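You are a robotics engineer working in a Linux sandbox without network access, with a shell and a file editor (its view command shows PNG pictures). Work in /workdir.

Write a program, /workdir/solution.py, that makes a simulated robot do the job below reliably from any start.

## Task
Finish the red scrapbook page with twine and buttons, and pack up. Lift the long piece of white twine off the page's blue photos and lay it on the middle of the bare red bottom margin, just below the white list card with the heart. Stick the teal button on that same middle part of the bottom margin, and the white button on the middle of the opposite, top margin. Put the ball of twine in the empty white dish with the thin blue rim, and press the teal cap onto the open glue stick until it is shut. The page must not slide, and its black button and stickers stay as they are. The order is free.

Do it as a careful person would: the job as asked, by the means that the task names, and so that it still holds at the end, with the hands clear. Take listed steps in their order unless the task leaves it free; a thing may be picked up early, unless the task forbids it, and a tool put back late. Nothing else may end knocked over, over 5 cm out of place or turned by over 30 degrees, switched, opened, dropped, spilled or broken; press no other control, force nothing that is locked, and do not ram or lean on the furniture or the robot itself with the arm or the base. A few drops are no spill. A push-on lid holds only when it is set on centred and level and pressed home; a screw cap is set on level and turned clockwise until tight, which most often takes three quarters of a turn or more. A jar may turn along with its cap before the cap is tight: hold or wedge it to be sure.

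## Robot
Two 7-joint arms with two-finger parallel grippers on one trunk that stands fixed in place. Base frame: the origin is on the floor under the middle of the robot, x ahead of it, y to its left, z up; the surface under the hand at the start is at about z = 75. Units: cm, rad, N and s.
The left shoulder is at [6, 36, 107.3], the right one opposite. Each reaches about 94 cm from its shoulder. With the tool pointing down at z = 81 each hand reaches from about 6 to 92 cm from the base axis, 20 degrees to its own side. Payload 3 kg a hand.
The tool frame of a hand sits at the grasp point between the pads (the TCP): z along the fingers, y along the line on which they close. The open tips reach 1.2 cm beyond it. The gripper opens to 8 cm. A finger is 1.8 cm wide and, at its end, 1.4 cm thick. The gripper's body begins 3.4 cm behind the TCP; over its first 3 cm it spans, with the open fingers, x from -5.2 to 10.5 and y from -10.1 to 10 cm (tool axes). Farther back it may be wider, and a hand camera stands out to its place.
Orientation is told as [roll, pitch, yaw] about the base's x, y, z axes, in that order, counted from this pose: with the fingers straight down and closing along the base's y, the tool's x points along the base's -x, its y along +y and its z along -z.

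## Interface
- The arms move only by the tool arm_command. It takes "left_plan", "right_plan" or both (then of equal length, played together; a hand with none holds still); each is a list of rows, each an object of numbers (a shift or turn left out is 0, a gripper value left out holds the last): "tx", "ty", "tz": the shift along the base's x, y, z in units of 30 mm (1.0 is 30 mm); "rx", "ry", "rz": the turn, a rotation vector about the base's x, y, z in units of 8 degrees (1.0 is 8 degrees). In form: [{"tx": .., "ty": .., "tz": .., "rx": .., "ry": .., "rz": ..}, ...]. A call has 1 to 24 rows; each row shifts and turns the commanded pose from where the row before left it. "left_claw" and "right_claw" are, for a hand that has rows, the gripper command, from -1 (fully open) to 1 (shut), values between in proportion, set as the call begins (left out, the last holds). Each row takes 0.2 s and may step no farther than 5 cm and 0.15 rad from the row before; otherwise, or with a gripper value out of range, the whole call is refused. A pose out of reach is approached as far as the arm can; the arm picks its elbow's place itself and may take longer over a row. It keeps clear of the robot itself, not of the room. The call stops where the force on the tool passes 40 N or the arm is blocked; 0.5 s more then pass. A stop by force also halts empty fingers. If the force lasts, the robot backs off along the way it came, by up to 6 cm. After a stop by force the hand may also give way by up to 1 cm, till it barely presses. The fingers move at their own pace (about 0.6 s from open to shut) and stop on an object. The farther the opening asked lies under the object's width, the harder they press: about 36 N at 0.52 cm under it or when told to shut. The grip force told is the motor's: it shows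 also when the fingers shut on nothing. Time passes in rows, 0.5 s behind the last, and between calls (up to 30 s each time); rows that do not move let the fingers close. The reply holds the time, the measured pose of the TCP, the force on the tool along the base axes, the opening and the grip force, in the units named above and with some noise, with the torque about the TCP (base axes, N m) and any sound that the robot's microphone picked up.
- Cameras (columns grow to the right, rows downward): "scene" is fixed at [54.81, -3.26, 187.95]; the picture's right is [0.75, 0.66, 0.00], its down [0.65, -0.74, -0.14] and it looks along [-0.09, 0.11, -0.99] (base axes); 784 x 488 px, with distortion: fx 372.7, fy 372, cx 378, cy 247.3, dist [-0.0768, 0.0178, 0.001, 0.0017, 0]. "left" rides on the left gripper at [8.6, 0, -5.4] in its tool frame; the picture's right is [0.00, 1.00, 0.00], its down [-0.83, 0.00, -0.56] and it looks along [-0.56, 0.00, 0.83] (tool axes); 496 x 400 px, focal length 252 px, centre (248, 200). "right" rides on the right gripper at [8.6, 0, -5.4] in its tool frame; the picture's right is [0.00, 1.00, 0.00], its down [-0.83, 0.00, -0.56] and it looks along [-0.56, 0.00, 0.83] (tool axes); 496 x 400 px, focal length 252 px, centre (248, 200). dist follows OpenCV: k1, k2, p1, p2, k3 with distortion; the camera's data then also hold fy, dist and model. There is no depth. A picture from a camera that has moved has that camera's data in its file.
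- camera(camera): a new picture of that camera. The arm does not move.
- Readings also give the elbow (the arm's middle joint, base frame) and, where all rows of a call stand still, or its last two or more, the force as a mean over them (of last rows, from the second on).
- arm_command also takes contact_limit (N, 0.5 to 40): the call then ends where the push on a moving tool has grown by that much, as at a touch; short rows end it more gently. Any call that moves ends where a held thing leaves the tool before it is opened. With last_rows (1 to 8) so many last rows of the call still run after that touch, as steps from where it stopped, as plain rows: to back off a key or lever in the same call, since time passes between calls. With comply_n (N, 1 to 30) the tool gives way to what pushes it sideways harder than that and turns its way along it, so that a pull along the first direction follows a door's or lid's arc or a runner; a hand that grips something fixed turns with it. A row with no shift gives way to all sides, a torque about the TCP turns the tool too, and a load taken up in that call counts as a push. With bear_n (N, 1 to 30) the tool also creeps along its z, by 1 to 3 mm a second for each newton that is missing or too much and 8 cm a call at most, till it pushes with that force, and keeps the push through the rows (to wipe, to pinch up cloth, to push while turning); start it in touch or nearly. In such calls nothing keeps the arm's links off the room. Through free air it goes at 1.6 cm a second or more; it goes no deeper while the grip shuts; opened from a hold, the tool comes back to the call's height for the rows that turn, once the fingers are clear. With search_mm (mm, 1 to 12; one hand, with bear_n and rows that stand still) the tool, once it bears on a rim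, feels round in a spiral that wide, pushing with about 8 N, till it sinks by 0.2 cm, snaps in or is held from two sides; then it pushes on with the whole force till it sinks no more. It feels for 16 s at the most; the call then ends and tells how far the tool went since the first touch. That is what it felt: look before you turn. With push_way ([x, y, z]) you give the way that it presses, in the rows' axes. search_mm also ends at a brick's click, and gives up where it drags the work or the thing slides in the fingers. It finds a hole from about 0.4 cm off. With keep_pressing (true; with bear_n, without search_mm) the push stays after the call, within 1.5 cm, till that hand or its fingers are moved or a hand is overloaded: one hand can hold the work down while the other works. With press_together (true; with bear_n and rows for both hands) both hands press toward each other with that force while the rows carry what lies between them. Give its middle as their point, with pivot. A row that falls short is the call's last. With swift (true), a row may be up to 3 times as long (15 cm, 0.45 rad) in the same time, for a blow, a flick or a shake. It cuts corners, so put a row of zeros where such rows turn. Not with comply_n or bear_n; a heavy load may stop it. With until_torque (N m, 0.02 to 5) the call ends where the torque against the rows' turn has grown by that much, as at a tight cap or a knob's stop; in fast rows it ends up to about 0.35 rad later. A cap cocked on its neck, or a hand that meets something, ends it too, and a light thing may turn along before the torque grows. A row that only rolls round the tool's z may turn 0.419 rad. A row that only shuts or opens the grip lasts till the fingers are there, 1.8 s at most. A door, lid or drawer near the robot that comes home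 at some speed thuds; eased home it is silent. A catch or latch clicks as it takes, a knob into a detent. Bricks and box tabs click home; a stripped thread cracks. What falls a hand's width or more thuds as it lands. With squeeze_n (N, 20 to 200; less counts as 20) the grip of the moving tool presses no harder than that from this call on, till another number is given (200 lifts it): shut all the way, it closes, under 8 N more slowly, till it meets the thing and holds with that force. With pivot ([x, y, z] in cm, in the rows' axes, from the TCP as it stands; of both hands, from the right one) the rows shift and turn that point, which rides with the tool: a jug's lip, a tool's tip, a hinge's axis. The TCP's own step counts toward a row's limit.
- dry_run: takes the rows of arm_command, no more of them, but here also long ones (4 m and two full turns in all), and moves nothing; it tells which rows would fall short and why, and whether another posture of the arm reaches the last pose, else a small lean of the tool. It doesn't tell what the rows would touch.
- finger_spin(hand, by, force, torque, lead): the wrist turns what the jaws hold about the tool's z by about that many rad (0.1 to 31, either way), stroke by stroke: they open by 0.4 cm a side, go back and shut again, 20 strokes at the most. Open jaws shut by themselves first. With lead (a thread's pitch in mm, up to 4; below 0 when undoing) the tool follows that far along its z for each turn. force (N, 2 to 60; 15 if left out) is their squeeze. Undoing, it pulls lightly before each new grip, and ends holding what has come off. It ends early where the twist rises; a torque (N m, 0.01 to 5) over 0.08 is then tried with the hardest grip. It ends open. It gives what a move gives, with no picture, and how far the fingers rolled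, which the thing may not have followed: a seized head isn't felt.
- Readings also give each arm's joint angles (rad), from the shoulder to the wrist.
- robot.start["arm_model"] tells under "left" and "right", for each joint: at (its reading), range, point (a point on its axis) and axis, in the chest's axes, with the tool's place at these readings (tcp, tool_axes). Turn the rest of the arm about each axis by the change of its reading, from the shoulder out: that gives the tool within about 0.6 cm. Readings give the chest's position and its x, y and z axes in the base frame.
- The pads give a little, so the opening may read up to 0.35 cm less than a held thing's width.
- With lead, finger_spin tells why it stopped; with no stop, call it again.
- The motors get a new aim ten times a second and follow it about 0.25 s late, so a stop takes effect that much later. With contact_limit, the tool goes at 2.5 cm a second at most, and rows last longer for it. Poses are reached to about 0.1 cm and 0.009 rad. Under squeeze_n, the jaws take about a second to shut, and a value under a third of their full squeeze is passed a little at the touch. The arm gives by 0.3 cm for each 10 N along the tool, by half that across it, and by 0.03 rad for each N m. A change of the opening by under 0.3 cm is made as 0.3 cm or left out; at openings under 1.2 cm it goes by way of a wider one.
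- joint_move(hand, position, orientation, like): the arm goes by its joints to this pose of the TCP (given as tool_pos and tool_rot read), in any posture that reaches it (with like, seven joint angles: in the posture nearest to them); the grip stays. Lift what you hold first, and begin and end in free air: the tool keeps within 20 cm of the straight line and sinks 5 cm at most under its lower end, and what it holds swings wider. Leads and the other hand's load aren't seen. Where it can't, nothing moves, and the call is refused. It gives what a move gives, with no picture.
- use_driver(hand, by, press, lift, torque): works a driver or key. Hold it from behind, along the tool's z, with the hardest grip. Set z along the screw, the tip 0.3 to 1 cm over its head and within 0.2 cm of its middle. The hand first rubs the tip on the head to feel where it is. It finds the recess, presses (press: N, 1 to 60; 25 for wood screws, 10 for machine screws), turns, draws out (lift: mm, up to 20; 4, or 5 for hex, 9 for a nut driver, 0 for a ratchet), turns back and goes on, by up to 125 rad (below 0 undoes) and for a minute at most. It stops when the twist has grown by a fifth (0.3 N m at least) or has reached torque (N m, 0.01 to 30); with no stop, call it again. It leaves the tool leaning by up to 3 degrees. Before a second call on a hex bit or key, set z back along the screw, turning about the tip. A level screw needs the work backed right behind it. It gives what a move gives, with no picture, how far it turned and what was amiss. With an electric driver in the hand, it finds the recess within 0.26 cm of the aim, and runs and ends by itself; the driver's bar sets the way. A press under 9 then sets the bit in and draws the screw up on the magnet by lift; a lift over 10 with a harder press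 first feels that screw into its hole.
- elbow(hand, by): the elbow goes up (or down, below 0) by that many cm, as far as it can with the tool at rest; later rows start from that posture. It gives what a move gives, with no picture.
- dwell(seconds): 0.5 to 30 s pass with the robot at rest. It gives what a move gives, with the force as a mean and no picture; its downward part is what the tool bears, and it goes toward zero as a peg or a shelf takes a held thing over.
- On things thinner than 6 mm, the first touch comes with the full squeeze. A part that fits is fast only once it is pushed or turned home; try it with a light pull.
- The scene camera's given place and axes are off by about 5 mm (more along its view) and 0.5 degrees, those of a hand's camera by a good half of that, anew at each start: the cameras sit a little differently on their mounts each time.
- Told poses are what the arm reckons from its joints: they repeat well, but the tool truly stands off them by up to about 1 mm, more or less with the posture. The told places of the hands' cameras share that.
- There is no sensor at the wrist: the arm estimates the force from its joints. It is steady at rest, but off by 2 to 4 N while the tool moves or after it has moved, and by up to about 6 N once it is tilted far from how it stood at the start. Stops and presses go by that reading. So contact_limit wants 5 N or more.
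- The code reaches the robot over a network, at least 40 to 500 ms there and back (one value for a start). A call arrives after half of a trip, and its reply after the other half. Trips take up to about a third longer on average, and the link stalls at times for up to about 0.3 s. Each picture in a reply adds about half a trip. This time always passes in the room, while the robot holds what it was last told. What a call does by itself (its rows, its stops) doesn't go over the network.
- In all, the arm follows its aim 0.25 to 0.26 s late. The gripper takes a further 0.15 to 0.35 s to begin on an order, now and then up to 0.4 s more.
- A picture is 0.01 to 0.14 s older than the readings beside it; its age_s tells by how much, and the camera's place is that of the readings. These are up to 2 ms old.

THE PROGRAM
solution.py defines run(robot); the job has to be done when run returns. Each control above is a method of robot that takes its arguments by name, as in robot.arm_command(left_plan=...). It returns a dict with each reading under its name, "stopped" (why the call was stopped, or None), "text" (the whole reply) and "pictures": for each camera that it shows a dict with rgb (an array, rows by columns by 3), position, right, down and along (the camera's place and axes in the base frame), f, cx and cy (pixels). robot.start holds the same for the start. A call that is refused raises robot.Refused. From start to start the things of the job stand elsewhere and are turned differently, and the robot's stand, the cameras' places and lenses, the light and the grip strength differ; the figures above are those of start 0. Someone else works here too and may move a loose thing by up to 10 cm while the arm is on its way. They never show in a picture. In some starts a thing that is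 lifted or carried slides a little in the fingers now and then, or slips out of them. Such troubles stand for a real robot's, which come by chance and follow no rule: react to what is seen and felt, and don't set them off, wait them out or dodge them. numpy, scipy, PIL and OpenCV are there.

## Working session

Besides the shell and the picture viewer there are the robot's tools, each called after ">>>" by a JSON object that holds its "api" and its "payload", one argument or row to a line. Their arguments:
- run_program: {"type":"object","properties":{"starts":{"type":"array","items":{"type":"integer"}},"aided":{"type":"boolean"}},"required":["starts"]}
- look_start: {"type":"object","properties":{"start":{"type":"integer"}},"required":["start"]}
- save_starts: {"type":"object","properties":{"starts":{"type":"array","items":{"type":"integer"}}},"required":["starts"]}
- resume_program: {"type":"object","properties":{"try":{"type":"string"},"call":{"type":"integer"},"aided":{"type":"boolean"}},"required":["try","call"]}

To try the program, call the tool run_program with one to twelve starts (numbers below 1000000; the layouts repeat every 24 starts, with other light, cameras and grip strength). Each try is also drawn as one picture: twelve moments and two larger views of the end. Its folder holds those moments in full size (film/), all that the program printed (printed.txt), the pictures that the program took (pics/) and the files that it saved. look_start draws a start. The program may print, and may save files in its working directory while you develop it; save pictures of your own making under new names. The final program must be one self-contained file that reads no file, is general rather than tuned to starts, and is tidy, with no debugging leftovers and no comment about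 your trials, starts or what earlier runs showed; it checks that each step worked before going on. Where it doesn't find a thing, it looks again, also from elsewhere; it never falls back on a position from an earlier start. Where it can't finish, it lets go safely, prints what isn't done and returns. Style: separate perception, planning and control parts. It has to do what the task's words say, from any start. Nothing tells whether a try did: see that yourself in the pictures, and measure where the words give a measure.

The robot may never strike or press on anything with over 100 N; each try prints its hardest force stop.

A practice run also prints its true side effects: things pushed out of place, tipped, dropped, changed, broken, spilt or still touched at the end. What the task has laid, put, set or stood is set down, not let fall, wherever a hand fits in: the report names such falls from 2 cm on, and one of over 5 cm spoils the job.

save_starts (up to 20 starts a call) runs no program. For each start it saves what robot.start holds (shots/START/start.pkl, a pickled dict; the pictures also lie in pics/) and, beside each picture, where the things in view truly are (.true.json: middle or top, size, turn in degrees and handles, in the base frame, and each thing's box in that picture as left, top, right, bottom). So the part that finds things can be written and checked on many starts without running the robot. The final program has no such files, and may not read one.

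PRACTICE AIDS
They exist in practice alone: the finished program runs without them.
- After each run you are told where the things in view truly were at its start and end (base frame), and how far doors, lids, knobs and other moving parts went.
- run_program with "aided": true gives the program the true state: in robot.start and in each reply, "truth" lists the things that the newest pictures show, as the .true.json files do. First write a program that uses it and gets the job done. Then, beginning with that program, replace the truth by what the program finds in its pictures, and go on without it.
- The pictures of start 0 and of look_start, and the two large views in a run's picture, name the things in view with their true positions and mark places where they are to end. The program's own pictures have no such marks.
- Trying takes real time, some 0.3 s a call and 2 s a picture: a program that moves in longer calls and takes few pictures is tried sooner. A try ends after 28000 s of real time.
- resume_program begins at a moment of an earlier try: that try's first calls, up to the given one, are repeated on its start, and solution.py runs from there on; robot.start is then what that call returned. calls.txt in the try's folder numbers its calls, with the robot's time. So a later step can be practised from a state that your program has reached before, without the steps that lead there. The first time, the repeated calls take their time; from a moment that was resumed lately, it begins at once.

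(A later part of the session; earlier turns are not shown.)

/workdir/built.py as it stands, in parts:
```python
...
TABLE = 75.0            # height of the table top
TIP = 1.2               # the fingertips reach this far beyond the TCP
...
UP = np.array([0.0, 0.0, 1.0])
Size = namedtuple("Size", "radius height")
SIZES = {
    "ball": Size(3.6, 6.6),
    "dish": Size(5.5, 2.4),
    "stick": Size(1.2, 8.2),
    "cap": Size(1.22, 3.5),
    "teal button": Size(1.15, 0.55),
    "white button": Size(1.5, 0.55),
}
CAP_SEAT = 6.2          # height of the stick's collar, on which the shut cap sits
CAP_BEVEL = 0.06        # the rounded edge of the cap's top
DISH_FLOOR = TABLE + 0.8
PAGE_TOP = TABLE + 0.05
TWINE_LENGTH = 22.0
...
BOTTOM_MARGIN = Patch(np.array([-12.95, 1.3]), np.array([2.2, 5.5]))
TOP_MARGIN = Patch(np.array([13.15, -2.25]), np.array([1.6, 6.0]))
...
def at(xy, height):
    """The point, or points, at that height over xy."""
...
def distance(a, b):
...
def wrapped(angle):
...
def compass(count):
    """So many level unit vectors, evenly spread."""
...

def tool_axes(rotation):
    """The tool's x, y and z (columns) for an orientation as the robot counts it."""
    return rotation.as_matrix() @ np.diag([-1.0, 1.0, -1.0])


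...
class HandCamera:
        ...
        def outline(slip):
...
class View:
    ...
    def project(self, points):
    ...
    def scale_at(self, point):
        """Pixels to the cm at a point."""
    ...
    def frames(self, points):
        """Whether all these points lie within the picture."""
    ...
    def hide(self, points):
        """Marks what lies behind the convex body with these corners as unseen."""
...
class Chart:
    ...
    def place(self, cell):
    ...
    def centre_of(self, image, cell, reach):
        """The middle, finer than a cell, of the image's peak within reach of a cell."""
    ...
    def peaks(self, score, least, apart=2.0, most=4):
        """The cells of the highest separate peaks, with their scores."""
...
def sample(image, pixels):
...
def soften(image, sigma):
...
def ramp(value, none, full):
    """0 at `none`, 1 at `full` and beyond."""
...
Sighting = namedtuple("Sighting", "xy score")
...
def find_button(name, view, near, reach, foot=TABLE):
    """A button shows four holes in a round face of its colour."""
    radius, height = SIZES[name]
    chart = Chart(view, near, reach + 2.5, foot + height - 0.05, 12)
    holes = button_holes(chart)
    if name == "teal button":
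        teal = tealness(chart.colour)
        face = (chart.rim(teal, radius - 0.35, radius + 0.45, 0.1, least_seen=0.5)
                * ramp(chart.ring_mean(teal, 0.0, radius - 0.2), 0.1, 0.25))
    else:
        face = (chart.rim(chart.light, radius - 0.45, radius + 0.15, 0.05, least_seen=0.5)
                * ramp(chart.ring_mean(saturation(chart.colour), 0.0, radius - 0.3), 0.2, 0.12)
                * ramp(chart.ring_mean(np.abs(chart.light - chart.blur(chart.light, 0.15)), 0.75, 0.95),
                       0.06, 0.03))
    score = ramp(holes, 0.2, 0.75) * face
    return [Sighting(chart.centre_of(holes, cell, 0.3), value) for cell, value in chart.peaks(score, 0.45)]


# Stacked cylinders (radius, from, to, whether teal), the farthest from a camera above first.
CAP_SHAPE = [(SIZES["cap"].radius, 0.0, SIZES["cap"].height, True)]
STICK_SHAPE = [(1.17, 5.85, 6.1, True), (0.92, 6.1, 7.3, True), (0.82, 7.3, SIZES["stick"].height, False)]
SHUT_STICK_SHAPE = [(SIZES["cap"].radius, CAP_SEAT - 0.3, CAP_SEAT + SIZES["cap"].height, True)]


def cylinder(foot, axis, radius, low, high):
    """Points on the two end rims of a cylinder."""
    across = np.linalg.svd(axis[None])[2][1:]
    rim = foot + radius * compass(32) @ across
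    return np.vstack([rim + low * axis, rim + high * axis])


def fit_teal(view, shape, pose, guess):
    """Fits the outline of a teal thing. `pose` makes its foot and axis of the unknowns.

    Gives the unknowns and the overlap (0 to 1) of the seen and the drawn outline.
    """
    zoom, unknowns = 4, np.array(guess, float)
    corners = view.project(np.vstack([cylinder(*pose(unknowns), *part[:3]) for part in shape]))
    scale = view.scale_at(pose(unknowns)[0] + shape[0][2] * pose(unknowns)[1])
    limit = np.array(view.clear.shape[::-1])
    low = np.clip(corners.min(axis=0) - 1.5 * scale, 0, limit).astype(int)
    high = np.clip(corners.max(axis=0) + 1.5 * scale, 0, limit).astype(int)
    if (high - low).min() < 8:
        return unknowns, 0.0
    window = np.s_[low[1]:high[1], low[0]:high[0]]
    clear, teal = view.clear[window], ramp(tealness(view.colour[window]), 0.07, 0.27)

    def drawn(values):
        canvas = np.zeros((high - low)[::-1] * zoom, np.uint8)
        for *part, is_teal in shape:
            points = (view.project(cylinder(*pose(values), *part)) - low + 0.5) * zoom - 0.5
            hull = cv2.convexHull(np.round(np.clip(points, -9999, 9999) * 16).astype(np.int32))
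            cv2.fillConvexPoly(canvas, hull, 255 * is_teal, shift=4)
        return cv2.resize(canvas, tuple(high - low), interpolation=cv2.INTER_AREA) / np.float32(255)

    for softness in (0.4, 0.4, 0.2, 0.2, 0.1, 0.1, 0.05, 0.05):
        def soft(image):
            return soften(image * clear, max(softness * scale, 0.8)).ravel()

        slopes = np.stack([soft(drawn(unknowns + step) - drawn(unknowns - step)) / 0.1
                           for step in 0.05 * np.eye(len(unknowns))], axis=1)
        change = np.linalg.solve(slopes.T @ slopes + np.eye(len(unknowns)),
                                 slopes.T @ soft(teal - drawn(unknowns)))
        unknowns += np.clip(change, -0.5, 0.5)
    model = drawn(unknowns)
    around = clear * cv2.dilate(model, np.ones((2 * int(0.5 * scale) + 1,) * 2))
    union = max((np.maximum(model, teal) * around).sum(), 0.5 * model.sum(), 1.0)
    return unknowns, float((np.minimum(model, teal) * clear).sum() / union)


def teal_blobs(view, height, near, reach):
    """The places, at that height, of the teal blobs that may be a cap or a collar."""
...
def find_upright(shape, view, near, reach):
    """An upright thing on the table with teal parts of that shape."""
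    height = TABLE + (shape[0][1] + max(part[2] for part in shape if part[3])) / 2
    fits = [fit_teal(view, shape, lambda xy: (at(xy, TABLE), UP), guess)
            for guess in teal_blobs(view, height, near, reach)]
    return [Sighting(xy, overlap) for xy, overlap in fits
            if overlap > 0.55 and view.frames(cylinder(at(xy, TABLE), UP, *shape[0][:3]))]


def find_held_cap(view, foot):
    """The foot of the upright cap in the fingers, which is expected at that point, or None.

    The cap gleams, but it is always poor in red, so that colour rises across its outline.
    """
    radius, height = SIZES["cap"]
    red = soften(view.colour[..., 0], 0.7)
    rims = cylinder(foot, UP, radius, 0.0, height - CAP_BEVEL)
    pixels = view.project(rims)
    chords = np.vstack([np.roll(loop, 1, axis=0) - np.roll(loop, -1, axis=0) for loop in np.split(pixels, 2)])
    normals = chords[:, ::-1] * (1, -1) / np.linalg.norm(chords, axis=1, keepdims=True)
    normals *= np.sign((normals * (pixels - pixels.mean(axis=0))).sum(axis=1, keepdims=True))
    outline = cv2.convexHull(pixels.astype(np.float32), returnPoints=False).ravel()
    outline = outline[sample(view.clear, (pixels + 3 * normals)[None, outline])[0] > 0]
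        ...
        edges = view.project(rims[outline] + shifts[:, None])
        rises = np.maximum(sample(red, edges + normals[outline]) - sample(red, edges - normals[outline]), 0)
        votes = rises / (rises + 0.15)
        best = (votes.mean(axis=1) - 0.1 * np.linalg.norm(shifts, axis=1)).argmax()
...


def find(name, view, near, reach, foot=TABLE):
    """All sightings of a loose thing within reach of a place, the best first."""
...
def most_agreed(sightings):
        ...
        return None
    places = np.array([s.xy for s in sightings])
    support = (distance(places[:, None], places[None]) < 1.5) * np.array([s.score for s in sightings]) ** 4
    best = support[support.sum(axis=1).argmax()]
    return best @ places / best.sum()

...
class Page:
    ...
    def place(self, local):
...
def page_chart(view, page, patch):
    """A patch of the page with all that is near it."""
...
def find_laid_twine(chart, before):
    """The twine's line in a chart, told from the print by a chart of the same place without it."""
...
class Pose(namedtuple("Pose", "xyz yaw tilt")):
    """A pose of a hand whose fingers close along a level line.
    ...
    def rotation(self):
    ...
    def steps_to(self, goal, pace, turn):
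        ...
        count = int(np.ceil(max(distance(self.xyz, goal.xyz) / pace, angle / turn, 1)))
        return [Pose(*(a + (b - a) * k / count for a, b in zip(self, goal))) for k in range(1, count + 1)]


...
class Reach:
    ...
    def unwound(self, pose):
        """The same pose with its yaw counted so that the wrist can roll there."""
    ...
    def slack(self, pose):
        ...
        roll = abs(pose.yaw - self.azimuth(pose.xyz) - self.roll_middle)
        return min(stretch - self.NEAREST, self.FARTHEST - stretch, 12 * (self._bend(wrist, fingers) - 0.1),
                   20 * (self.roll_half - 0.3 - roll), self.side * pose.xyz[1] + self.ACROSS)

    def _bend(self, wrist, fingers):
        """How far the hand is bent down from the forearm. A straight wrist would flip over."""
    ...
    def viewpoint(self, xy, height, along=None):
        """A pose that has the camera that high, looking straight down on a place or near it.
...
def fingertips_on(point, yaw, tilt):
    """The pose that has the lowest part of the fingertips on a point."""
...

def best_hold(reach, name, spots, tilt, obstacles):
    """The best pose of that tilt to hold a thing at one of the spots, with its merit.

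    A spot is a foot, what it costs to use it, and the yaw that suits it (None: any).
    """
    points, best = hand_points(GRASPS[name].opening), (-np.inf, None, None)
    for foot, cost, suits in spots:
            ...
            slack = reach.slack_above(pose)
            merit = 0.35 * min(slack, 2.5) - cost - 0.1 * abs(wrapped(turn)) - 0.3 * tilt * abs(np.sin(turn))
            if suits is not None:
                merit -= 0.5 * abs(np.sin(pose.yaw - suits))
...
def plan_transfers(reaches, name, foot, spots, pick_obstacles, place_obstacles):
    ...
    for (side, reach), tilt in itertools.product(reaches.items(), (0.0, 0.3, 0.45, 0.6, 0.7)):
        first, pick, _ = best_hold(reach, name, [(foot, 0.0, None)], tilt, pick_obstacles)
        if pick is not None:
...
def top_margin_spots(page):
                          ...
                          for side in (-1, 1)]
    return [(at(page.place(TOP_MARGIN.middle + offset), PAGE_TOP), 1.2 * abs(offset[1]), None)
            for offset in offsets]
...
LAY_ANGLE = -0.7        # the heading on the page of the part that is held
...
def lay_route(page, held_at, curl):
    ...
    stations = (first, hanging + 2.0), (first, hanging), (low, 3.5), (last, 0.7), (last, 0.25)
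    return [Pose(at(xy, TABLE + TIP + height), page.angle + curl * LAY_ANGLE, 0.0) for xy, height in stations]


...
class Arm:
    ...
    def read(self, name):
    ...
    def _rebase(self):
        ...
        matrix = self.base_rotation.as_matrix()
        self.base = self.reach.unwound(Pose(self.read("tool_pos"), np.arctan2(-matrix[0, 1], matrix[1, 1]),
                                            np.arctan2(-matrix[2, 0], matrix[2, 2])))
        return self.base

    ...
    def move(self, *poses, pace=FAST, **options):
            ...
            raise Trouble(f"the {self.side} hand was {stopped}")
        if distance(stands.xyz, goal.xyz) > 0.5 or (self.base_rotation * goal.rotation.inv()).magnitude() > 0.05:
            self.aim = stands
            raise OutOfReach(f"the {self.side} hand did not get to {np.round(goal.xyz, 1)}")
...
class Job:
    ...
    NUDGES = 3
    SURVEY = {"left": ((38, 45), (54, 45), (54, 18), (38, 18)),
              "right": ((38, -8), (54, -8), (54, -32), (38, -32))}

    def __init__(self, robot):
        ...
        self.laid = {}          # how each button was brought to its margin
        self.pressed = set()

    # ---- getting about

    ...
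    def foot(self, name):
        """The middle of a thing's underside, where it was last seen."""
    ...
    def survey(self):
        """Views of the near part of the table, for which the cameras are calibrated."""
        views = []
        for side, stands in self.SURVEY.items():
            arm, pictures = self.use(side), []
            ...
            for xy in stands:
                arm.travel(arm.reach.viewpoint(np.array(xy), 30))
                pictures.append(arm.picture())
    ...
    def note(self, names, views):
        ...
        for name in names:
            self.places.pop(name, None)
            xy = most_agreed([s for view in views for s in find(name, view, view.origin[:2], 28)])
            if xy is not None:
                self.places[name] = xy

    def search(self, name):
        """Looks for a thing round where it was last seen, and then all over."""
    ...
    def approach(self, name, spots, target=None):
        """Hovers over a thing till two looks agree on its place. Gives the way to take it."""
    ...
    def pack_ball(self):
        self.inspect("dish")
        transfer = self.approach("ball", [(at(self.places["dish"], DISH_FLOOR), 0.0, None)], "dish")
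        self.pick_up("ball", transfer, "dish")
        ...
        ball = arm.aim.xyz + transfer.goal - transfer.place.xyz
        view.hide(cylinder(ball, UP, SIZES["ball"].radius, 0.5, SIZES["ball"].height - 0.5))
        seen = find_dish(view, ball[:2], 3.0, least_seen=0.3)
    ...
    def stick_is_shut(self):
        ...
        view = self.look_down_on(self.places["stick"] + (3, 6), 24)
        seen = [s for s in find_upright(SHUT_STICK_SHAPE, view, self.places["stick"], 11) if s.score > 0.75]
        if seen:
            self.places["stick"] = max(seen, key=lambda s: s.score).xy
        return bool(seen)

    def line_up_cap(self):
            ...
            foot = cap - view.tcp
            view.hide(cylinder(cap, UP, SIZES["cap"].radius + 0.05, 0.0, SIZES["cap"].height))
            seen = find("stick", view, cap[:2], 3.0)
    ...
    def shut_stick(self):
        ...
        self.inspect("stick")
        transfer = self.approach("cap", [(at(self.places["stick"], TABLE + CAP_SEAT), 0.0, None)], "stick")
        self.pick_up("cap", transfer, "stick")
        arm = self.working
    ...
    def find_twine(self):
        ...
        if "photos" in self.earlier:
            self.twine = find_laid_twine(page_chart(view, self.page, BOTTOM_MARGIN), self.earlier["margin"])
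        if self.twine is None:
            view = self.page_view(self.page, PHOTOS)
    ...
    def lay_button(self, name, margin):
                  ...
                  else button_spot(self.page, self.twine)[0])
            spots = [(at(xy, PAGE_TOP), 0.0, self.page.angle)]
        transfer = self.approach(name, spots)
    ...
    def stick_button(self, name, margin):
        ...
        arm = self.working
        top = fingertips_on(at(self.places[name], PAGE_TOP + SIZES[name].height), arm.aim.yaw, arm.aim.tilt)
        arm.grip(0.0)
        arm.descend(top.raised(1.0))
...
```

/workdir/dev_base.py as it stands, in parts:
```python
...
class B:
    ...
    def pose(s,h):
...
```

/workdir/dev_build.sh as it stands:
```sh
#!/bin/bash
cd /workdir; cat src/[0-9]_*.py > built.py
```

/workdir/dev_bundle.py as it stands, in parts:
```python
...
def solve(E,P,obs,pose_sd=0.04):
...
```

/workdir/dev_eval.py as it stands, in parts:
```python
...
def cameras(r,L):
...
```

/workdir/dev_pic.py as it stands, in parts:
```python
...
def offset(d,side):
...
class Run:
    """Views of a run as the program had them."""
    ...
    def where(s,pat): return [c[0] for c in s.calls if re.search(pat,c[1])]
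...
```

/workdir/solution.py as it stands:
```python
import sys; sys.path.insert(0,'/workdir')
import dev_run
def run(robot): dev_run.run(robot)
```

View /workdir/view/a.png

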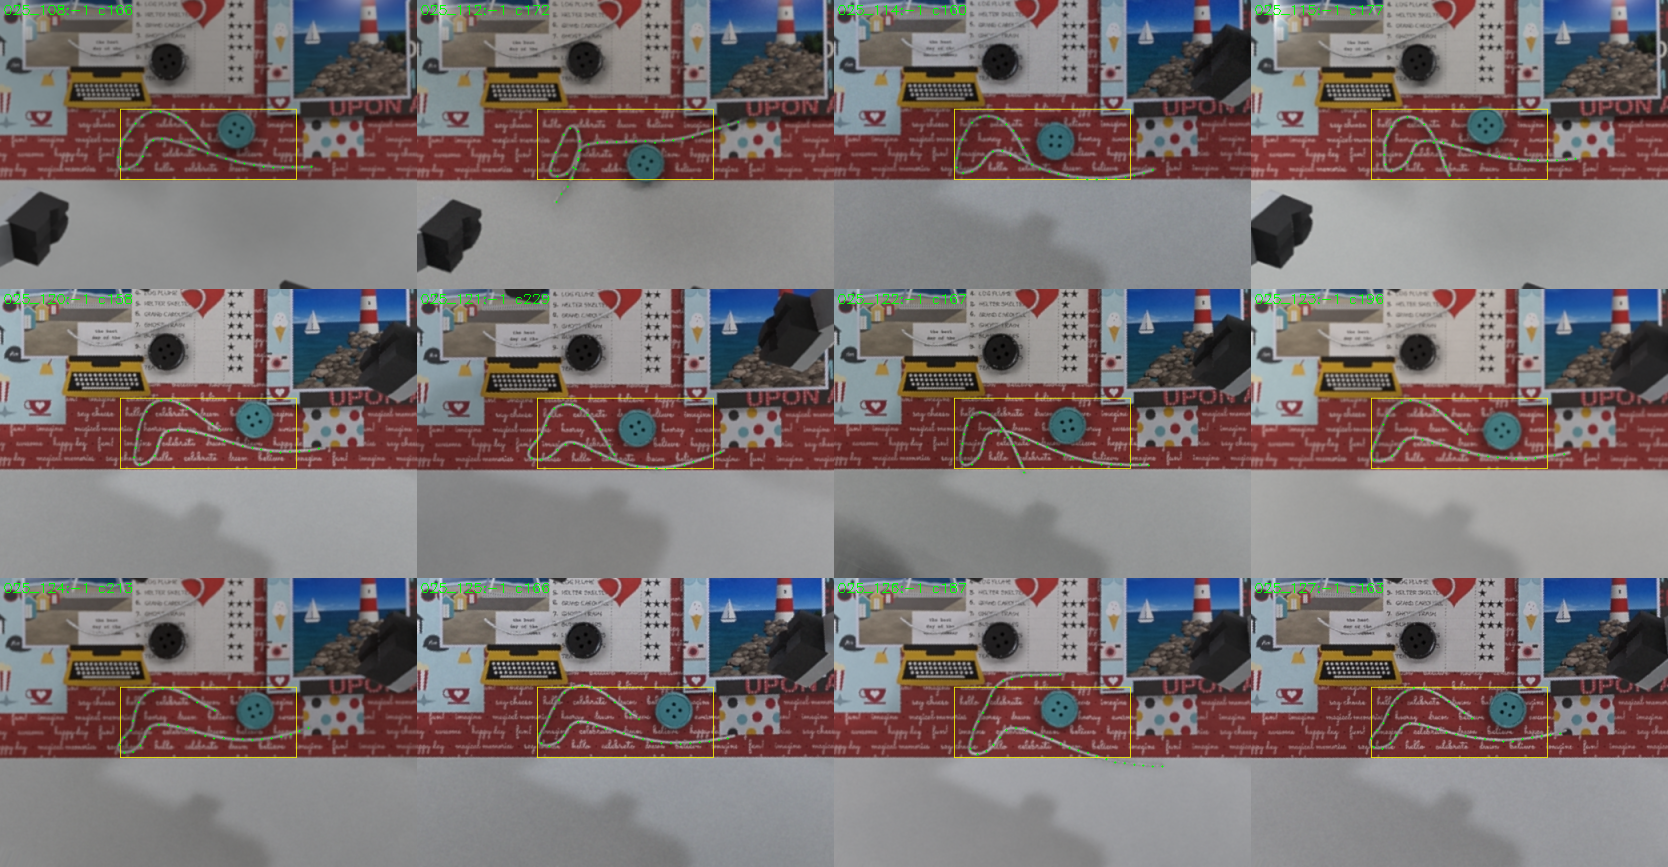

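```bash
cd /workdir && python - <<'E'
def edit(p,*pairs):
    s=open(p).read()
    for a,b in pairs:
        assert s.count(a)==1,(s.count(a),a)
        s=s.replace(a,b)
    open(p,'w').write(s)
edit('src/0_head.py',('''    "ball": Size(3.6, 6.6),
    "dish": Size(5.5, 2.4),
    "stick": Size(1.2, 8.2),
    "cap": Size(1.22, 3.5),
    "teal button": Size(1.15, 0.55),
    "white button": Size(1.5, 0.55),
''','''    "teal button": Size(1.15, 0.55),
    "white button": Size(1.5, 0.55),
    "ball": Size(3.6, 6.6),
    "dish": Size(5.5, 2.4),
    "stick": Size(1.2, 8.2),
    "cap": Size(1.22, 3.5),
'''))
edit('src/1_see.py',('''    score = ramp(holes, 0.2, 0.75) * face
    return [Sighting(chart.centre_of(holes, cell, 0.3), value) for cell, value in chart.peaks(score, 0.45)]
''','''    return [Sighting(chart.centre_of(holes, cell, 0.3), value)
            for cell, value in chart.peaks(ramp(holes, 0.2, 0.75) * face, 0.45)
            if view.frames(cylinder(at(chart.place(cell), foot), UP, radius, 0.0, height))]
'''),('''def cylinder(foot, axis, radius, low, high):
    """Points on the two end rims of a cylinder."""
    across = np.linalg.svd(axis[None])[2][1:]
    rim = foot + radius * compass(32) @ across
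    return np.vstack([rim + low * axis, rim + high * axis])


''',''))
edit('src/0_head.py',('''def tool_axes(rotation):''','''def cylinder(foot, radius, low, high):
    """Points on the two rims of an upright cylinder, at those heights over its foot."""
    return foot + np.vstack([at(radius * compass(32), height) for height in (low, high)])


def tool_axes(rotation):'''))
edit('src/1_see.py',
('cylinder(at(chart.place(cell), foot), UP, radius','cylinder(at(chart.place(cell), foot), radius'),
('''def fit_teal(view, shape, pose, guess):
    """Fits the outline of a teal thing. `pose` makes its foot and axis of the unknowns.

    Gives the unknowns and the overlap (0 to 1) of the seen and the drawn outline.
    """
    zoom, unknowns = 4, np.array(guess, float)
    corners = view.project(np.vstack([cylinder(*pose(unknowns), *part[:3]) for part in shape]))
    scale = view.scale_at(pose(unknowns)[0] + shape[0][2] * pose(unknowns)[1])
''','''def fit_teal(view, shape, xy):
    """Moves a shape over the table from a place till its teal parts match the picture's.

    The score is how well (0 to 1) the drawn and the seen teal then overlap.
    """
    zoom = 4
    corners = view.project(np.vstack([cylinder(at(xy, TABLE), *part[:3]) for part in shape]))
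    scale = view.scale_at(at(xy, TABLE + shape[0].high))
'''),
('        return unknowns, 0.0\n','        return Sighting(xy, 0.0)\n'),
('''    def drawn(values):''','''    def drawn(place):'''),
('''        for *part, is_teal in shape:
            points = (view.project(cylinder(*pose(values), *part)) - low + 0.5) * zoom - 0.5
''','''        for part in shape:
            points = (view.project(cylinder(at(place, TABLE), *part[:3])) - low + 0.5) * zoom - 0.5
'''),
('255 * is_teal','255 * part.teal'),
('''    for softness in (0.4, 0.4, 0.2, 0.2, 0.1, 0.1, 0.05, 0.05):
        def soft(image):
            return soften(image * clear, max(softness * scale, 0.8)).ravel()

        slopes = np.stack([soft(drawn(unknowns + step) - drawn(unknowns - step)) / 0.1
                           for step in 0.05 * np.eye(len(unknowns))], axis=1)
        change = np.linalg.solve(slopes.T @ slopes + np.eye(len(unknowns)),
                                 slopes.T @ soft(teal - drawn(unknowns)))
        unknowns += np.clip(change, -0.5, 0.5)
    model = drawn(unknowns)
''','''    for sigma in np.maximum(scale * np.repeat((0.4, 0.2, 0.1, 0.05), 2), 0.8):
        slopes = np.array([soften((drawn(xy + step) - drawn(xy - step)) * clear, sigma).ravel() / 0.1
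                           for step in 0.05 * np.eye(2)])
        misfit = soften((teal - drawn(xy)) * clear, sigma).ravel()
        xy = xy + np.clip(np.linalg.solve(slopes @ slopes.T + np.eye(2), slopes @ misfit), -0.5, 0.5)
    model = drawn(xy)
'''),
('    return unknowns, float((np.minimum(model, teal) * clear).sum() / union)','    return Sighting(xy, float((np.minimum(model, teal) * clear).sum() / union))'),
('''    height = TABLE + (shape[0][1] + max(part[2] for part in shape if part[3])) / 2
    fits = [fit_teal(view, shape, lambda xy: (at(xy, TABLE), UP), guess)
            for guess in teal_blobs(view, height, near, reach)]
    return [Sighting(xy, overlap) for xy, overlap in fits
            if overlap > 0.55 and view.frames(cylinder(at(xy, TABLE), UP, *shape[0][:3]))]
''','''    height = TABLE + (shape[0].low + max(part.high for part in shape if part.teal)) / 2
    fits = [fit_teal(view, shape, xy) for xy in teal_blobs(view, height, near, reach)]
    return [fit for fit in fits
            if fit.score > 0.55 and view.frames(cylinder(at(fit.xy, TABLE), *shape[0][:3]))]
'''),
('''# Stacked cylinders (radius, from, to, whether teal), the farthest from a camera above first.
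CAP_SHAPE = [(SIZES["cap"].radius, 0.0, SIZES["cap"].height, True)]
STICK_SHAPE = [(1.17, 5.85, 6.1, True), (0.92, 6.1, 7.3, True), (0.82, 7.3, SIZES["stick"].height, False)]
SHUT_STICK_SHAPE = [(SIZES["cap"].radius, CAP_SEAT - 0.3, CAP_SEAT + SIZES["cap"].height, True)]
''','''# Shapes are stacks of cylinders, the lowest first.
Part = namedtuple("Part", "radius low high teal")
CAP_SHAPE = [Part(SIZES["cap"].radius, 0.0, SIZES["cap"].height, True)]
STICK_SHAPE = [Part(1.17, 5.85, 6.1, True), Part(0.92, 6.1, 7.3, True),     # its collar and neck
               Part(0.82, 7.3, SIZES["stick"].height, False)]               # its glue
SHUT_STICK_SHAPE = [Part(SIZES["cap"].radius, CAP_SEAT - 0.3, CAP_SEAT + SIZES["cap"].height, True)]
'''),
('cylinder(foot, UP, radius, 0.0, height - CAP_BEVEL)','cylinder(foot, radius, 0.0, height - CAP_BEVEL)'),
('''    chords = np.vstack([np.roll(loop, 1, axis=0) - np.roll(loop, -1, axis=0) for loop in np.split(pixels, 2)])
''','''    loops = pixels.reshape(2, -1, 2)
    chords = (np.roll(loops, 1, axis=1) - np.roll(loops, -1, axis=1)).reshape(-1, 2)
'''),
('''        rises = np.maximum(sample(red, edges + normals[outline]) - sample(red, edges - normals[outline]), 0)
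''','''        outside, inside = sample(red, edges + normals[outline]), sample(red, edges - normals[outline])
        rises = np.maximum(outside - inside, 0)
'''),
('''    support = (distance(places[:, None], places[None]) < 1.5) * np.array([s.score for s in sightings]) ** 4
''','''    weights = np.array([s.score for s in sightings]) ** 4
    support = (distance(places[:, None], places[None]) < 1.5) * weights
'''))
edit('src/5_job.py',
('cylinder(ball, UP, ','cylinder(ball, '),('cylinder(cap, UP, ','cylinder(cap, '),
('''    SURVEY = {"left": ((38, 45), (54, 45), (54, 18), (38, 18)),
              "right": ((38, -8), (54, -8), (54, -32), (38, -32))}
''','''    SURVEY = {"left": ((38, 45), (54, 45), (54, 18), (44, 30), (37, 14)),       # places to look down on
              "right": ((38, -8), (54, -8), (54, -32), (45, -20), (38, -32))}
'''),
('''        self.pressed = set()

''','''        self.pressed = set()    # the stick and the buttons, once they are pressed
        self.survey_shifts = itertools.cycle(((0, 0), (-5, 7), (4, -7), (9, 5)))

'''),
('''        """Views of the near part of the table, for which the cameras are calibrated."""
        views = []
''','''        """Views of the near part of the table, each time from elsewhere. They calibrate the cameras."""
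        views, shift = [], next(self.survey_shifts)
'''),
('viewpoint(np.array(xy), 30)','viewpoint(np.add(xy, shift), 30)'),
('''            self.places.pop(name, None)
            xy = most''','''            self.places.pop(name, None)
            if name in ("stick", "cap") and "teal button" in self.places:       # it has their colour
                radius, height = SIZES["teal button"]
                for view in views:
                    view.hide(cylinder(self.foot("teal button"), radius + 0.3, 0.0, height))
            xy = most'''))
E
./dev_build.sh; grep -n "UP," built.py; awk 'length>105{print FILENAME":"FNR": "length}' src/*.py; python -m pyflakes built.py 2>&1 | head; python dev_mock.py 0.0 0 8 | tail -4
```

```text
840:    pose = Pose(point + tip_depth(tilt) * UP, yaw, tilt)
861:        return Pose(foot + CAP_HOLD * UP, yaw, tilt)
863:        pose = Pose(foot + SIZES["ball"].height / 2 * UP, yaw, tilt)
865:    return fingertips_on(foot + TIP_GAP * UP, yaw, tilt)
src/3_plan.py:35: 106
src/3_plan.py:73: 108
src/3_plan.py:199: 109
src/3_plan.py:304: 110
src/4_control.py:42: 107
src/4_control.py:91: 113
src/5_job.py:299: 108
src/5_job.py:341: 107
src/5_job.py:360: 108
src/5_job.py:467: 108
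python3.13: No module named pyflakes
All done.
start 0 calls 180 time 394
All done.
start 8 calls 181 time 397
```

```bash
cd /workdir && python - <<'E'
def edit(p,*pairs):
    s=open(p).read()
    for a,b in pairs:
        assert s.count(a)==1,(s.count(a),a)
        s=s.replace(a,b)
    open(p,'w').write(s)
edit('src/3_plan.py',
('''        return [Pose(*(a + (b - a) * k / count for a, b in zip(self, goal))) for k in range(1, count + 1)]
''','''        return [Pose(*(a + (b - a) * share for a, b in zip(self, goal)))
                for share in np.arange(1, count + 1) / count]
'''),
('''        return min(stretch - self.NEAREST, self.FARTHEST - stretch, 12 * (self._bend(wrist, fingers) - 0.1),
                   20 * (self.roll_half - 0.3 - roll), self.side * pose.xyz[1] + self.ACROSS)
''','''        return min(stretch - self.NEAREST, self.FARTHEST - stretch,
                   12 * (self._bend(wrist, fingers) - 0.1), 20 * (self.roll_half - 0.3 - roll),
                   self.side * pose.xyz[1] + self.ACROSS)
'''),
('''            merit = 0.35 * min(slack, 2.5) - cost - 0.1 * abs(wrapped(turn)) - 0.3 * tilt * abs(np.sin(turn))
''','''            twist = 0.1 * abs(wrapped(turn)) + 0.3 * tilt * abs(np.sin(turn))
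            merit = 0.35 * min(slack, 2.5) - cost - twist
'''),
('''    return [Pose(at(xy, TABLE + TIP + height), page.angle + curl * LAY_ANGLE, 0.0) for xy, height in stations]
''','''    yaw = page.angle + curl * LAY_ANGLE
    return [Pose(at(xy, TABLE + TIP + height), yaw, 0.0) for xy, height in stations]
'''))
edit('src/4_control.py',
('''        self.base = self.reach.unwound(Pose(self.read("tool_pos"), np.arctan2(-matrix[0, 1], matrix[1, 1]),
                                            np.arctan2(-matrix[2, 0], matrix[2, 2])))
''','''        yaw, tilt = np.arctan2(-matrix[0, 1], matrix[1, 1]), np.arctan2(-matrix[2, 0], matrix[2, 2])
        self.base = self.reach.unwound(Pose(self.read("tool_pos"), yaw, tilt))
'''),
('''        if distance(stands.xyz, goal.xyz) > 0.5 or (self.base_rotation * goal.rotation.inv()).magnitude() > 0.05:
''','''        askew = (self.base_rotation * goal.rotation.inv()).magnitude()
        if distance(stands.xyz, goal.xyz) > 0.5 or askew > 0.05:
'''))
edit('src/5_job.py',
('''        seen = [s for s in find_upright(SHUT_STICK_SHAPE, view, self.places["stick"], 11) if s.score > 0.75]
        if seen:
            self.places["stick"] = max(seen, key=lambda s: s.score).xy
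        return bool(seen)
''','''        for stick in find_upright(SHUT_STICK_SHAPE, view, self.places["stick"], 11):
            if stick.score > 0.75:
                self.places["stick"] = stick.xy
                return True
        return False
'''),
('''        transfer = self.approach("cap", [(at(self.places["stick"], TABLE + CAP_SEAT), 0.0, None)], "stick")
''','''        transfer = self.approach("cap", [Spot(at(self.places["stick"], TABLE + CAP_SEAT))], "stick")
'''),
('[(at(self.places["dish"], DISH_FLOOR), 0.0, None)]','[Spot(at(self.places["dish"], DISH_FLOOR))]'),
('[(at(xy, PAGE_TOP), 0.0, self.page.angle)]','[Spot(at(xy, PAGE_TOP), yaw=self.page.angle)]'),
('''            self.twine = find_laid_twine(page_chart(view, self.page, BOTTOM_MARGIN), self.earlier["margin"])
''','''            chart = page_chart(view, self.page, BOTTOM_MARGIN)
            self.twine = find_laid_twine(chart, self.earlier["margin"])
'''),
('''        top = fingertips_on(at(self.places[name], PAGE_TOP + SIZES[name].height), arm.aim.yaw, arm.aim.tilt)
''','''        face = at(self.places[name], PAGE_TOP + SIZES[name].height)
        top = fingertips_on(face, arm.aim.yaw, arm.aim.tilt)
'''))
edit('src/3_plan.py',
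('''def best_hold(reach, name, spots, tilt, obstacles):
    """The best pose of that tilt to hold a thing at one of the spots, with its merit.

    A spot is a foot, what it costs to use it, and the yaw that suits it (None: any).
    """
''','''# A place for a thing's foot, what it costs to use it, and the hand's yaw that suits it, if any.
Spot = namedtuple("Spot", "foot cost yaw", defaults=(0.0, None))


def best_hold(reach, name, spots, tilt, obstacles):
    """The merit, pose and foot of the best hold of that tilt on a thing at one of the spots."""
'''),
('[(foot, 0.0, None)]','[Spot(foot)]'),
('''[(at(page.place(TOP_MARGIN.middle + offset), PAGE_TOP), 1.2 * abs(offset[1]), None)''','''[Spot(at(page.place(TOP_MARGIN.middle + offset), PAGE_TOP), cost=1.2 * abs(offset[1]))'''))
E
./dev_build.sh; awk 'length>105{print FILENAME":"FNR": "length}' src/*.py; python dev_mock.py 0.05 0 8 | tail -6; python /tmp/sv.py 025 | sed 's/np.float64//g'
python - <<'E'
import sys; sys.path.insert(0,'/workdir')
import built as B, numpy as np,re
from dev_pic import Run
np.set_printoptions(precision=2,suppress=True)
for d in('025_120','025_121','025_123'):
    r=Run(d)
    for n in r.where('line_up_cap'):
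        v=r.view(n); c=B.find_held_cap(v,v.tcp-3*B.UP); v.hide(B.cylinder(c,1.27,0,3.5)); print(d,n,c-v.tcp,B.find('stick',v,c[:2],3))
E
grep -h -A2 "line_up_cap/look" runs/025_start120/log.txt | grep "^   "
```

```text
All done.
start 0 calls 183 time 399
All done.
start 8 calls 201 time 435
ball lowest best true [((0.77), '025_start114'), ((0.9), '025_start125'), ((0.91), '025_start112'), ((0.94), '025_start122'), ((0.96), '025_start126'), ((0.97), '025_start120')]
   false []
   range [26.8  4.4] [47.7 38.4]
dish lowest best true [(1.0, '025_start108'), (1.0, '025_start112'), (1.0, '025_start114'), (1.0, '025_start115'), (1.0, '025_start120'), (1.0, '025_start121')]
   false []
   range [26.7 16.8] [44.1 57.7]
stick lowest best true [(0.61, '025_start121'), (0.82, '025_start112'), (0.82, '025_start124'), (0.83, '025_start108'), (0.84, '025_start114'), (0.85, '025_start123')]
   false [(0.82, '025_start123', (40, 6)), (0.74, '025_start125', (35, 13)), (0.7, '025_start112', (60, 6)), (0.7, '025_start112', (36, 9)), (0.63, '025_start122', (32, 15)), (0.62, '025_start122', (33, 24))]
   range [ 25.9 -34.8] [ 45.4 -12.7]
cap lowest best true [(0.86, '025_start123'), (0.86, '025_start125'), (0.86, '025_start126'), (0.86, '025_start127'), (0.87, '025_start114'), (0.87, '025_start124')]
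   false [(0.57, '025_start121', (41, -2)), (0.57, '025_start115', (73, -25)), (0.56, '025_start120', (41, 13))]
   range [ 42. -39.] [ 47. -19.]
teal lowest best true [(0.72, '025_start126'), (0.78, '025_start124'), (0.78, '025_start125'), (0.83, '025_start112'), (0.85, '025_start122'), (0.89, '025_start114')]
   false []
   range [25.1 -1.6] [45.  19.9]
white lowest best true [(0.98, '025_start126'), (0.99, '025_start125'), (1.0, '025_start108'), (1.0, '025_start112'), (1.0, '025_start114'), (1.0, '025_start115')]
   false [(0.65, '025_start123', (72, -3)), (0.6, '025_start114', (21, -16)), (0.59, '025_start121', (66, -12)), (0.59, '025_start114', (61, 3)), (0.57, '025_start123', (61, 3)), (0.55, '025_start126', (61, 3))]
   range [ 43.4 -29.2] [51.8  8.5]
025_120 57 [-0.05 -0.03 -2.94] [Sighting(xy=array([ 37.71, -15.91]), score=0.9085399508476257)]
025_120 59 [-0.06 -0.04 -2.91] [Sighting(xy=array([ 37.73, -15.9 ]), score=0.9067359566688538)]
025_121 124 [-0.09  0.02 -3.03] [Sighting(xy=array([ 38.32, -34.79]), score=0.924048900604248)]
025_121 126 [-0.1   0.03 -3.03] [Sighting(xy=array([ 38.32, -34.8 ]), score=0.9148815274238586)]
025_123 93 [ 0.    0.02 -2.94] [Sighting(xy=array([ 45.27, -14.72]), score=0.8823766708374023)]
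025_123 95 [ 0.    0.02 -2.94] [Sighting(xy=array([ 45.27, -14.72]), score=0.8801125288009644)]
   find_held_cap (array([-0.05, -0.03, -2.94]), array([ 37.81, -15.9 ,  87.37]))
   find stick [ 37.71 -15.91] 0.91
   find_held_cap (array([-0.06, -0.04, -2.91]), array([ 37.83, -15.9 ,  87.49]))
   find stick [ 37.73 -15.9 ] 0.91
```

```bash
cd /workdir && cp solution.py dev_stub.py && cp built.py solution.py && cp built.py ckpt_026.py && wc -l solution.py
```

```text
1742 solution.py
```

>>> {"api": "run_program", "payload": {
  "starts": [128,129,130,131,132,133,134,135,136,137,138,139]
}}

```text
start 128: the program ran to its end; ended at 382 s after 180 calls; force stops 0; side effects: none; picture: runs/026_start128/film.png
truly, at the start (base frame, cm): long piece of twine middle [72.8, -3.1, 75.5]; page bottom margin top [61.8, 5.4, 75.0], turned -95.0 degrees; self-adhesive button middle [50.1, -3.8, 75.3], turned -58.0 degrees; page top margin top [87.5, -0.4, 75.0], turned -95.0 degrees; self-adhesive button middle [44.5, 3.6, 75.3], turned 65.0 degrees; ball of twine middle [35.5, 17.2, 78.3], turned -139.0 degrees; bead dish middle [40.0, 48.7, 76.2], turned 134.0 degrees; glue stick middle [42.0, -18.3, 79.1], turned -30.0 degrees; glue stick cap middle [47.0, -24.0, 76.7], turned -90.0 degrees; self-adhesive button middle [72.0, -28.5, 75.3], turned -90.0 degrees; self-adhesive button middle [72.5, -33.5, 75.3], turned -65.0 degrees; film strip paper middle [64.3, 33.9, 75.0], its own corners [[61.6, 34.8, 75.0], [62.7, 31.6, 75.0], [67.0, 33.1, 75.0], [66.0, 36.3, 75.0]], 100% lying open; black paper offcut middle [61.6, 38.6, 75.0], its own corners [[57.5, 39.2, 75.0], [60.8, 35.1, 75.0], [65.4, 37.5, 75.0], [62.6, 42.7, 75.0]], 100% lying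 open; paper camera middle [64.3, 36.2, 75.2], its own corners [[62.5, 38.4, 75.2], [61.4, 35.8, 75.2], [66.1, 33.9, 75.2], [67.2, 36.5, 75.3]], 100% lying open; paper label middle [61.9, 40.8, 75.2], its own corners [[61.9, 42.2, 75.2], [61.4, 39.5, 75.2], [61.9, 39.3, 75.2], [62.4, 42.1, 75.2]], 100% lying open; seat ticket middle [64.2, 41.1, 75.2], its own corners [[63.0, 43.3, 75.2], [63.6, 38.6, 75.2], [65.2, 38.9, 75.2], [65.1, 43.6, 75.2]], 100% lying open
truly, at the end (base frame, cm): long piece of twine middle [61.9, 6.3, 75.1]; page bottom margin top [61.8, 5.4, 75.0], turned -95.0 degrees; self-adhesive button middle [86.6, -2.5, 75.3], turned 109.0 degrees; page top margin top [87.5, -0.4, 75.0], turned -95.0 degrees; self-adhesive button middle [62.6, 4.5, 75.3], turned 91.0 degrees; ball of twine middle [40.1, 48.7, 79.1], turned -86.0 degrees; bead dish middle [40.0, 48.7, 76.2], turned 134.0 degrees; glue stick middle [42.1, -18.4, 79.1], turned -30.0 degrees; glue stick cap middle [42.1, -18.4, 83.0], turned -65.0 degrees; paper label middle [61.9, 40.8, 75.2], its own corners [[61.9, 42.2, 75.2], [61.4, 39.5, 75.2], [61.9, 39.3, 75.2], [62.4, 42.1, 75.2]], 100% lying open; card strip middle [63.0, -56.5, 75.0], turned -93.0 degrees; black paper offcut middle [61.6, 38.6, 75.0], its own corners [[57.5, 39.2, 75.0], [60.8, 35.1, 75.0], [65.4, 37.5, 75.0], [62.6, 42.7, 75.0]], 100% lying open; starry paper card middle [63.8, 42.6, 75.1], its own corners [[61.7, 46.1, 75.1], [61.3, 38.6, 75.1], [66.0, 39.1, 75.2], [66.2, 46.6, 75.2]], 100% lying open; white tape roll middle [64.5, 41.8, 75.7], turned -90.0 degrees; seat ticket middle [64.2, 41.1, 75.2], its own corners [[63.0, 43.3, 75.2], [63.6, 38.6, 75.2], [65.2, 38.9, 75.2], [65.1, 43.6, 75.2]],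 100% lying open; paper ticket middle [64.5, 41.9, 75.2], its own corners [[62.6, 42.7, 75.2], [64.6, 39.7, 75.2], [66.4, 41.0, 75.3], [64.4, 44.0, 75.2]], 100% lying open
truly, parts that move: punch lever turns from -14 (shut) to 0 (open) degrees: -14 at the start, -14 to -14 on the way, -14 at the end; punch ram slides from -1 (shut) to 14 (open) mm: 12.2 at the start, 12.2 to 12.2 on the way, 12.2 at the end
All done.

start 129: the program ran to its end; ended at 372 s after 173 calls; force stops 0; side effects: none; picture: runs/026_start129/film.png
truly, at the start (base frame, cm): long piece of twine middle [67.8, -3.1, 75.5]; page bottom margin top [56.8, 5.4, 75.0], turned -95.0 degrees; self-adhesive button middle [41.9, -7.4, 75.3], turned 131.0 degrees; page top margin top [82.5, -0.4, 75.0], turned -95.0 degrees; self-adhesive button middle [27.0, 9.1, 75.3], turned 67.0 degrees; ball of twine middle [40.9, 37.0, 78.3], turned -108.0 degrees; bead dish middle [28.5, 29.3, 76.2], turned 81.0 degrees; glue stick middle [28.6, -22.3, 79.1], turned -41.0 degrees; film strip paper middle [59.3, 33.9, 75.0], its own corners [[56.6, 34.8, 75.0], [57.7, 31.6, 75.0], [62.0, 33.1, 75.0], [61.0, 36.3, 75.0]], 100% lying open; paper camera middle [59.3, 36.2, 75.2], its own corners [[57.5, 38.4, 75.2], [56.4, 35.8, 75.2], [61.1, 33.9, 75.2], [62.2, 36.5, 75.3]], 100% lying open; paper film frame middle [63.2, 35.6, 75.3], its own corners [[61.7, 36.1, 75.2], [62.1, 34.4, 75.2], [64.6, 35.1, 75.3], [64.2, 36.9, 75.3]], 100% lying open; paper pennant middle [59.6, 36.7, 75.2], its own corners [[58.3, 36.7, 75.2], [58.3, 36.5, 75.2], [61.4, 35.5, 75.3], [60.4, 38.1, 75.2]], 100% lying open; paper clock face middle [59.5, 36.6, 75.1], its own corners [[58.1, 37.9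, 75.1], [58.1, 35.1, 75.1], [61.0, 35.2, 75.2], [61.0, 38.1, 75.2]], 100% lying open; round paper tag middle [62.7, 37.9, 75.3], its own corners [[60.8, 39.8, 75.2], [60.7, 35.8, 75.3], [64.7, 36.0, 75.4], [64.7, 40.1, 75.3]], 100% lying open; small paper flag middle [57.4, 39.3, 75.2], its own corners [[57.0, 39.0, 75.2], [57.0, 38.9, 75.2], [57.8, 38.6, 75.2], [57.7, 40.7, 75.2]], 100% lying open; white tape roll middle [59.5, 41.8, 75.7], turned -90.0 degrees
truly, at the end (base frame, cm): long piece of twine middle [57.2, 6.6, 75.1]; page bottom margin top [56.8, 5.5, 75.0], turned -95.0 degrees; self-adhesive button middle [82.6, -0.3, 75.3], turned -63.0 degrees; page top margin top [82.6, -0.3, 75.0], turned -95.0 degrees; self-adhesive button middle [57.5, 2.9, 75.3], turned -5.0 degrees; ball of twine middle [28.5, 29.4, 79.1], turned -125.0 degrees; bead dish middle [28.5, 29.3, 76.2], turned 81.0 degrees; glue stick middle [28.6, -22.3, 79.1], turned -41.0 degrees; glue stick cap middle [28.6, -22.3, 83.0], turned -77.0 degrees; paper label middle [56.9, 40.8, 75.2], its own corners [[56.9, 42.2, 75.2], [56.4, 39.5, 75.2], [56.9, 39.3, 75.2], [57.4, 42.1, 75.2]], 100% lying open; card strip middle [58.0, -56.5, 75.0], turned -93.0 degrees; black paper offcut middle [56.6, 38.6, 75.0], its own corners [[52.5, 39.2, 75.0], [55.8, 35.1, 75.0], [60.4, 37.5, 75.0], [57.6, 42.7, 75.0]], 100% lying open; starry paper card middle [58.8, 42.6, 75.1], its own corners [[56.7, 46.1, 75.1], [56.3, 38.6, 75.1], [61.0, 39.1, 75.2], [61.2, 46.6, 75.2]], 100% lying open; white tape roll middle [59.5, 41.8, 75.7], turned -90.0 degrees; paper ticket middle [59.5, 41.9, 75.2], its own corners [[57.6, 42.7, 75.2], [59.6, 39.7, 75.2], [61.4, 41.0, 75.3], [59.4, 44.0, 75.2]],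 100% lying open; seat ticket middle [59.2, 41.1, 75.2], its own corners [[58.0, 43.3, 75.2], [58.6, 38.6, 75.2], [60.2, 38.9, 75.2], [60.1, 43.6, 75.2]], 100% lying open
All done.

start 130: the program ran to its end; ended at 393 s after 177 calls; force stops 0; side effects: none; picture: runs/026_start130/film.png
truly, at the start (base frame, cm): long piece of twine middle [67.8, -3.0, 75.5]; page bottom margin top [56.8, 5.5, 75.0], turned -95.0 degrees; self-adhesive button middle [42.4, 5.8, 75.3], turned 21.0 degrees; page top margin top [82.5, -0.4, 75.0], turned -95.0 degrees; self-adhesive button middle [33.0, 7.6, 75.3], turned 45.0 degrees; ball of twine middle [27.2, 26.1, 78.3], turned 179.0 degrees; bead dish middle [43.5, 44.2, 76.2], turned -163.0 degrees; glue stick middle [38.4, -19.8, 79.1], turned 75.0 degrees; film strip paper middle [59.3, 34.0, 75.0], its own corners [[56.6, 34.8, 75.0], [57.7, 31.6, 75.0], [62.0, 33.1, 75.0], [61.0, 36.4, 75.0]], 100% lying open; brown tape roll middle [68.7, 28.6, 75.3], turned -90.0 degrees; paper camera middle [59.3, 36.2, 75.2], its own corners [[57.5, 38.4, 75.2], [56.4, 35.8, 75.2], [61.1, 34.0, 75.2], [62.2, 36.5, 75.3]], 100% lying open; paper film frame middle [63.2, 35.6, 75.3], its own corners [[61.7, 36.2, 75.2], [62.1, 34.4, 75.2], [64.6, 35.1, 75.3], [64.2, 36.9, 75.3]], 100% lying open; paper clock face middle [59.5, 36.6, 75.1], its own corners [[58.1, 38.0, 75.1], [58.1, 35.1, 75.1], [61.0, 35.2, 75.2], [61.0, 38.1, 75.2]], 100% lying open; paper pennant middle [59.6, 36.7, 75.2], its own corners [[58.3, 36.7, 75.2], [58.3, 36.5, 75.2], [61.3, 35.5, 75.3], [60.4, 38.1, 75.2]], 100% lying open; round paper tag middle [62.7, 37.9, 75.3], its own corners [[60.7, 39.8, 75.2], [60.7, 35.8, 75.3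], [64.7, 36.0, 75.4], [64.7, 40.1, 75.3]], 100% lying open; black paper offcut middle [56.6, 38.6, 75.0], its own corners [[52.5, 39.3, 75.0], [55.8, 35.1, 75.0], [60.4, 37.5, 75.0], [57.6, 42.7, 75.0]], 100% lying open
truly, at the end (base frame, cm): long piece of twine middle [56.9, 6.6, 75.1]; page bottom margin top [57.0, 5.5, 75.0], turned -95.0 degrees; self-adhesive button middle [82.6, -0.5, 75.3], turned 177.0 degrees; page top margin top [82.7, -0.2, 75.0], turned -95.0 degrees; self-adhesive button middle [56.9, 2.3, 75.3], turned -21.0 degrees; ball of twine middle [43.4, 44.2, 79.1], turned -143.0 degrees; bead dish middle [43.5, 44.2, 76.2], turned -163.0 degrees; glue stick middle [38.5, -19.7, 79.1], turned 75.0 degrees; paper word strip middle [56.0, 41.4, 75.1], its own corners [[55.8, 42.8, 75.1], [55.7, 40.0, 75.1], [56.2, 39.9, 75.1], [56.3, 42.8, 75.1]], 100% lying open; paper label middle [56.9, 40.8, 75.2], its own corners [[56.9, 42.2, 75.2], [56.4, 39.5, 75.2], [56.9, 39.3, 75.2], [57.4, 42.1, 75.2]], 100% lying open; glue stick cap middle [38.5, -19.7, 83.0], turned -37.0 degrees; card strip middle [58.0, -56.5, 75.0], turned -93.0 degrees; black paper offcut middle [56.6, 38.6, 75.0], its own corners [[52.5, 39.3, 75.0], [55.8, 35.1, 75.0], [60.4, 37.5, 75.0], [57.6, 42.7, 75.0]], 100% lying open; starry paper card middle [58.8, 42.6, 75.1], its own corners [[56.7, 46.1, 75.1], [56.2, 38.6, 75.1], [61.0, 39.1, 75.2], [61.2, 46.6, 75.2]], 100% lying open; small paper flag middle [57.4, 39.3, 75.2], its own corners [[57.0, 39.1, 75.2], [57.0, 38.9, 75.2], [57.8, 38.6, 75.2], [57.7, 40.7, 75.2]], 100% lying open; white tape roll middle [59.4, 41.8, 75.7], turned -90.0 degrees
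truly, parts that move: press crank turns from 0 (shut) to 360 (open) degrees: 0 at the start, 0 to 0 on the way, 0 at the end
All done.

start 131: the program ran to its end; ended at 369 s after 172 calls; force stops 0; side effects: none; picture: runs/026_start131/film.png
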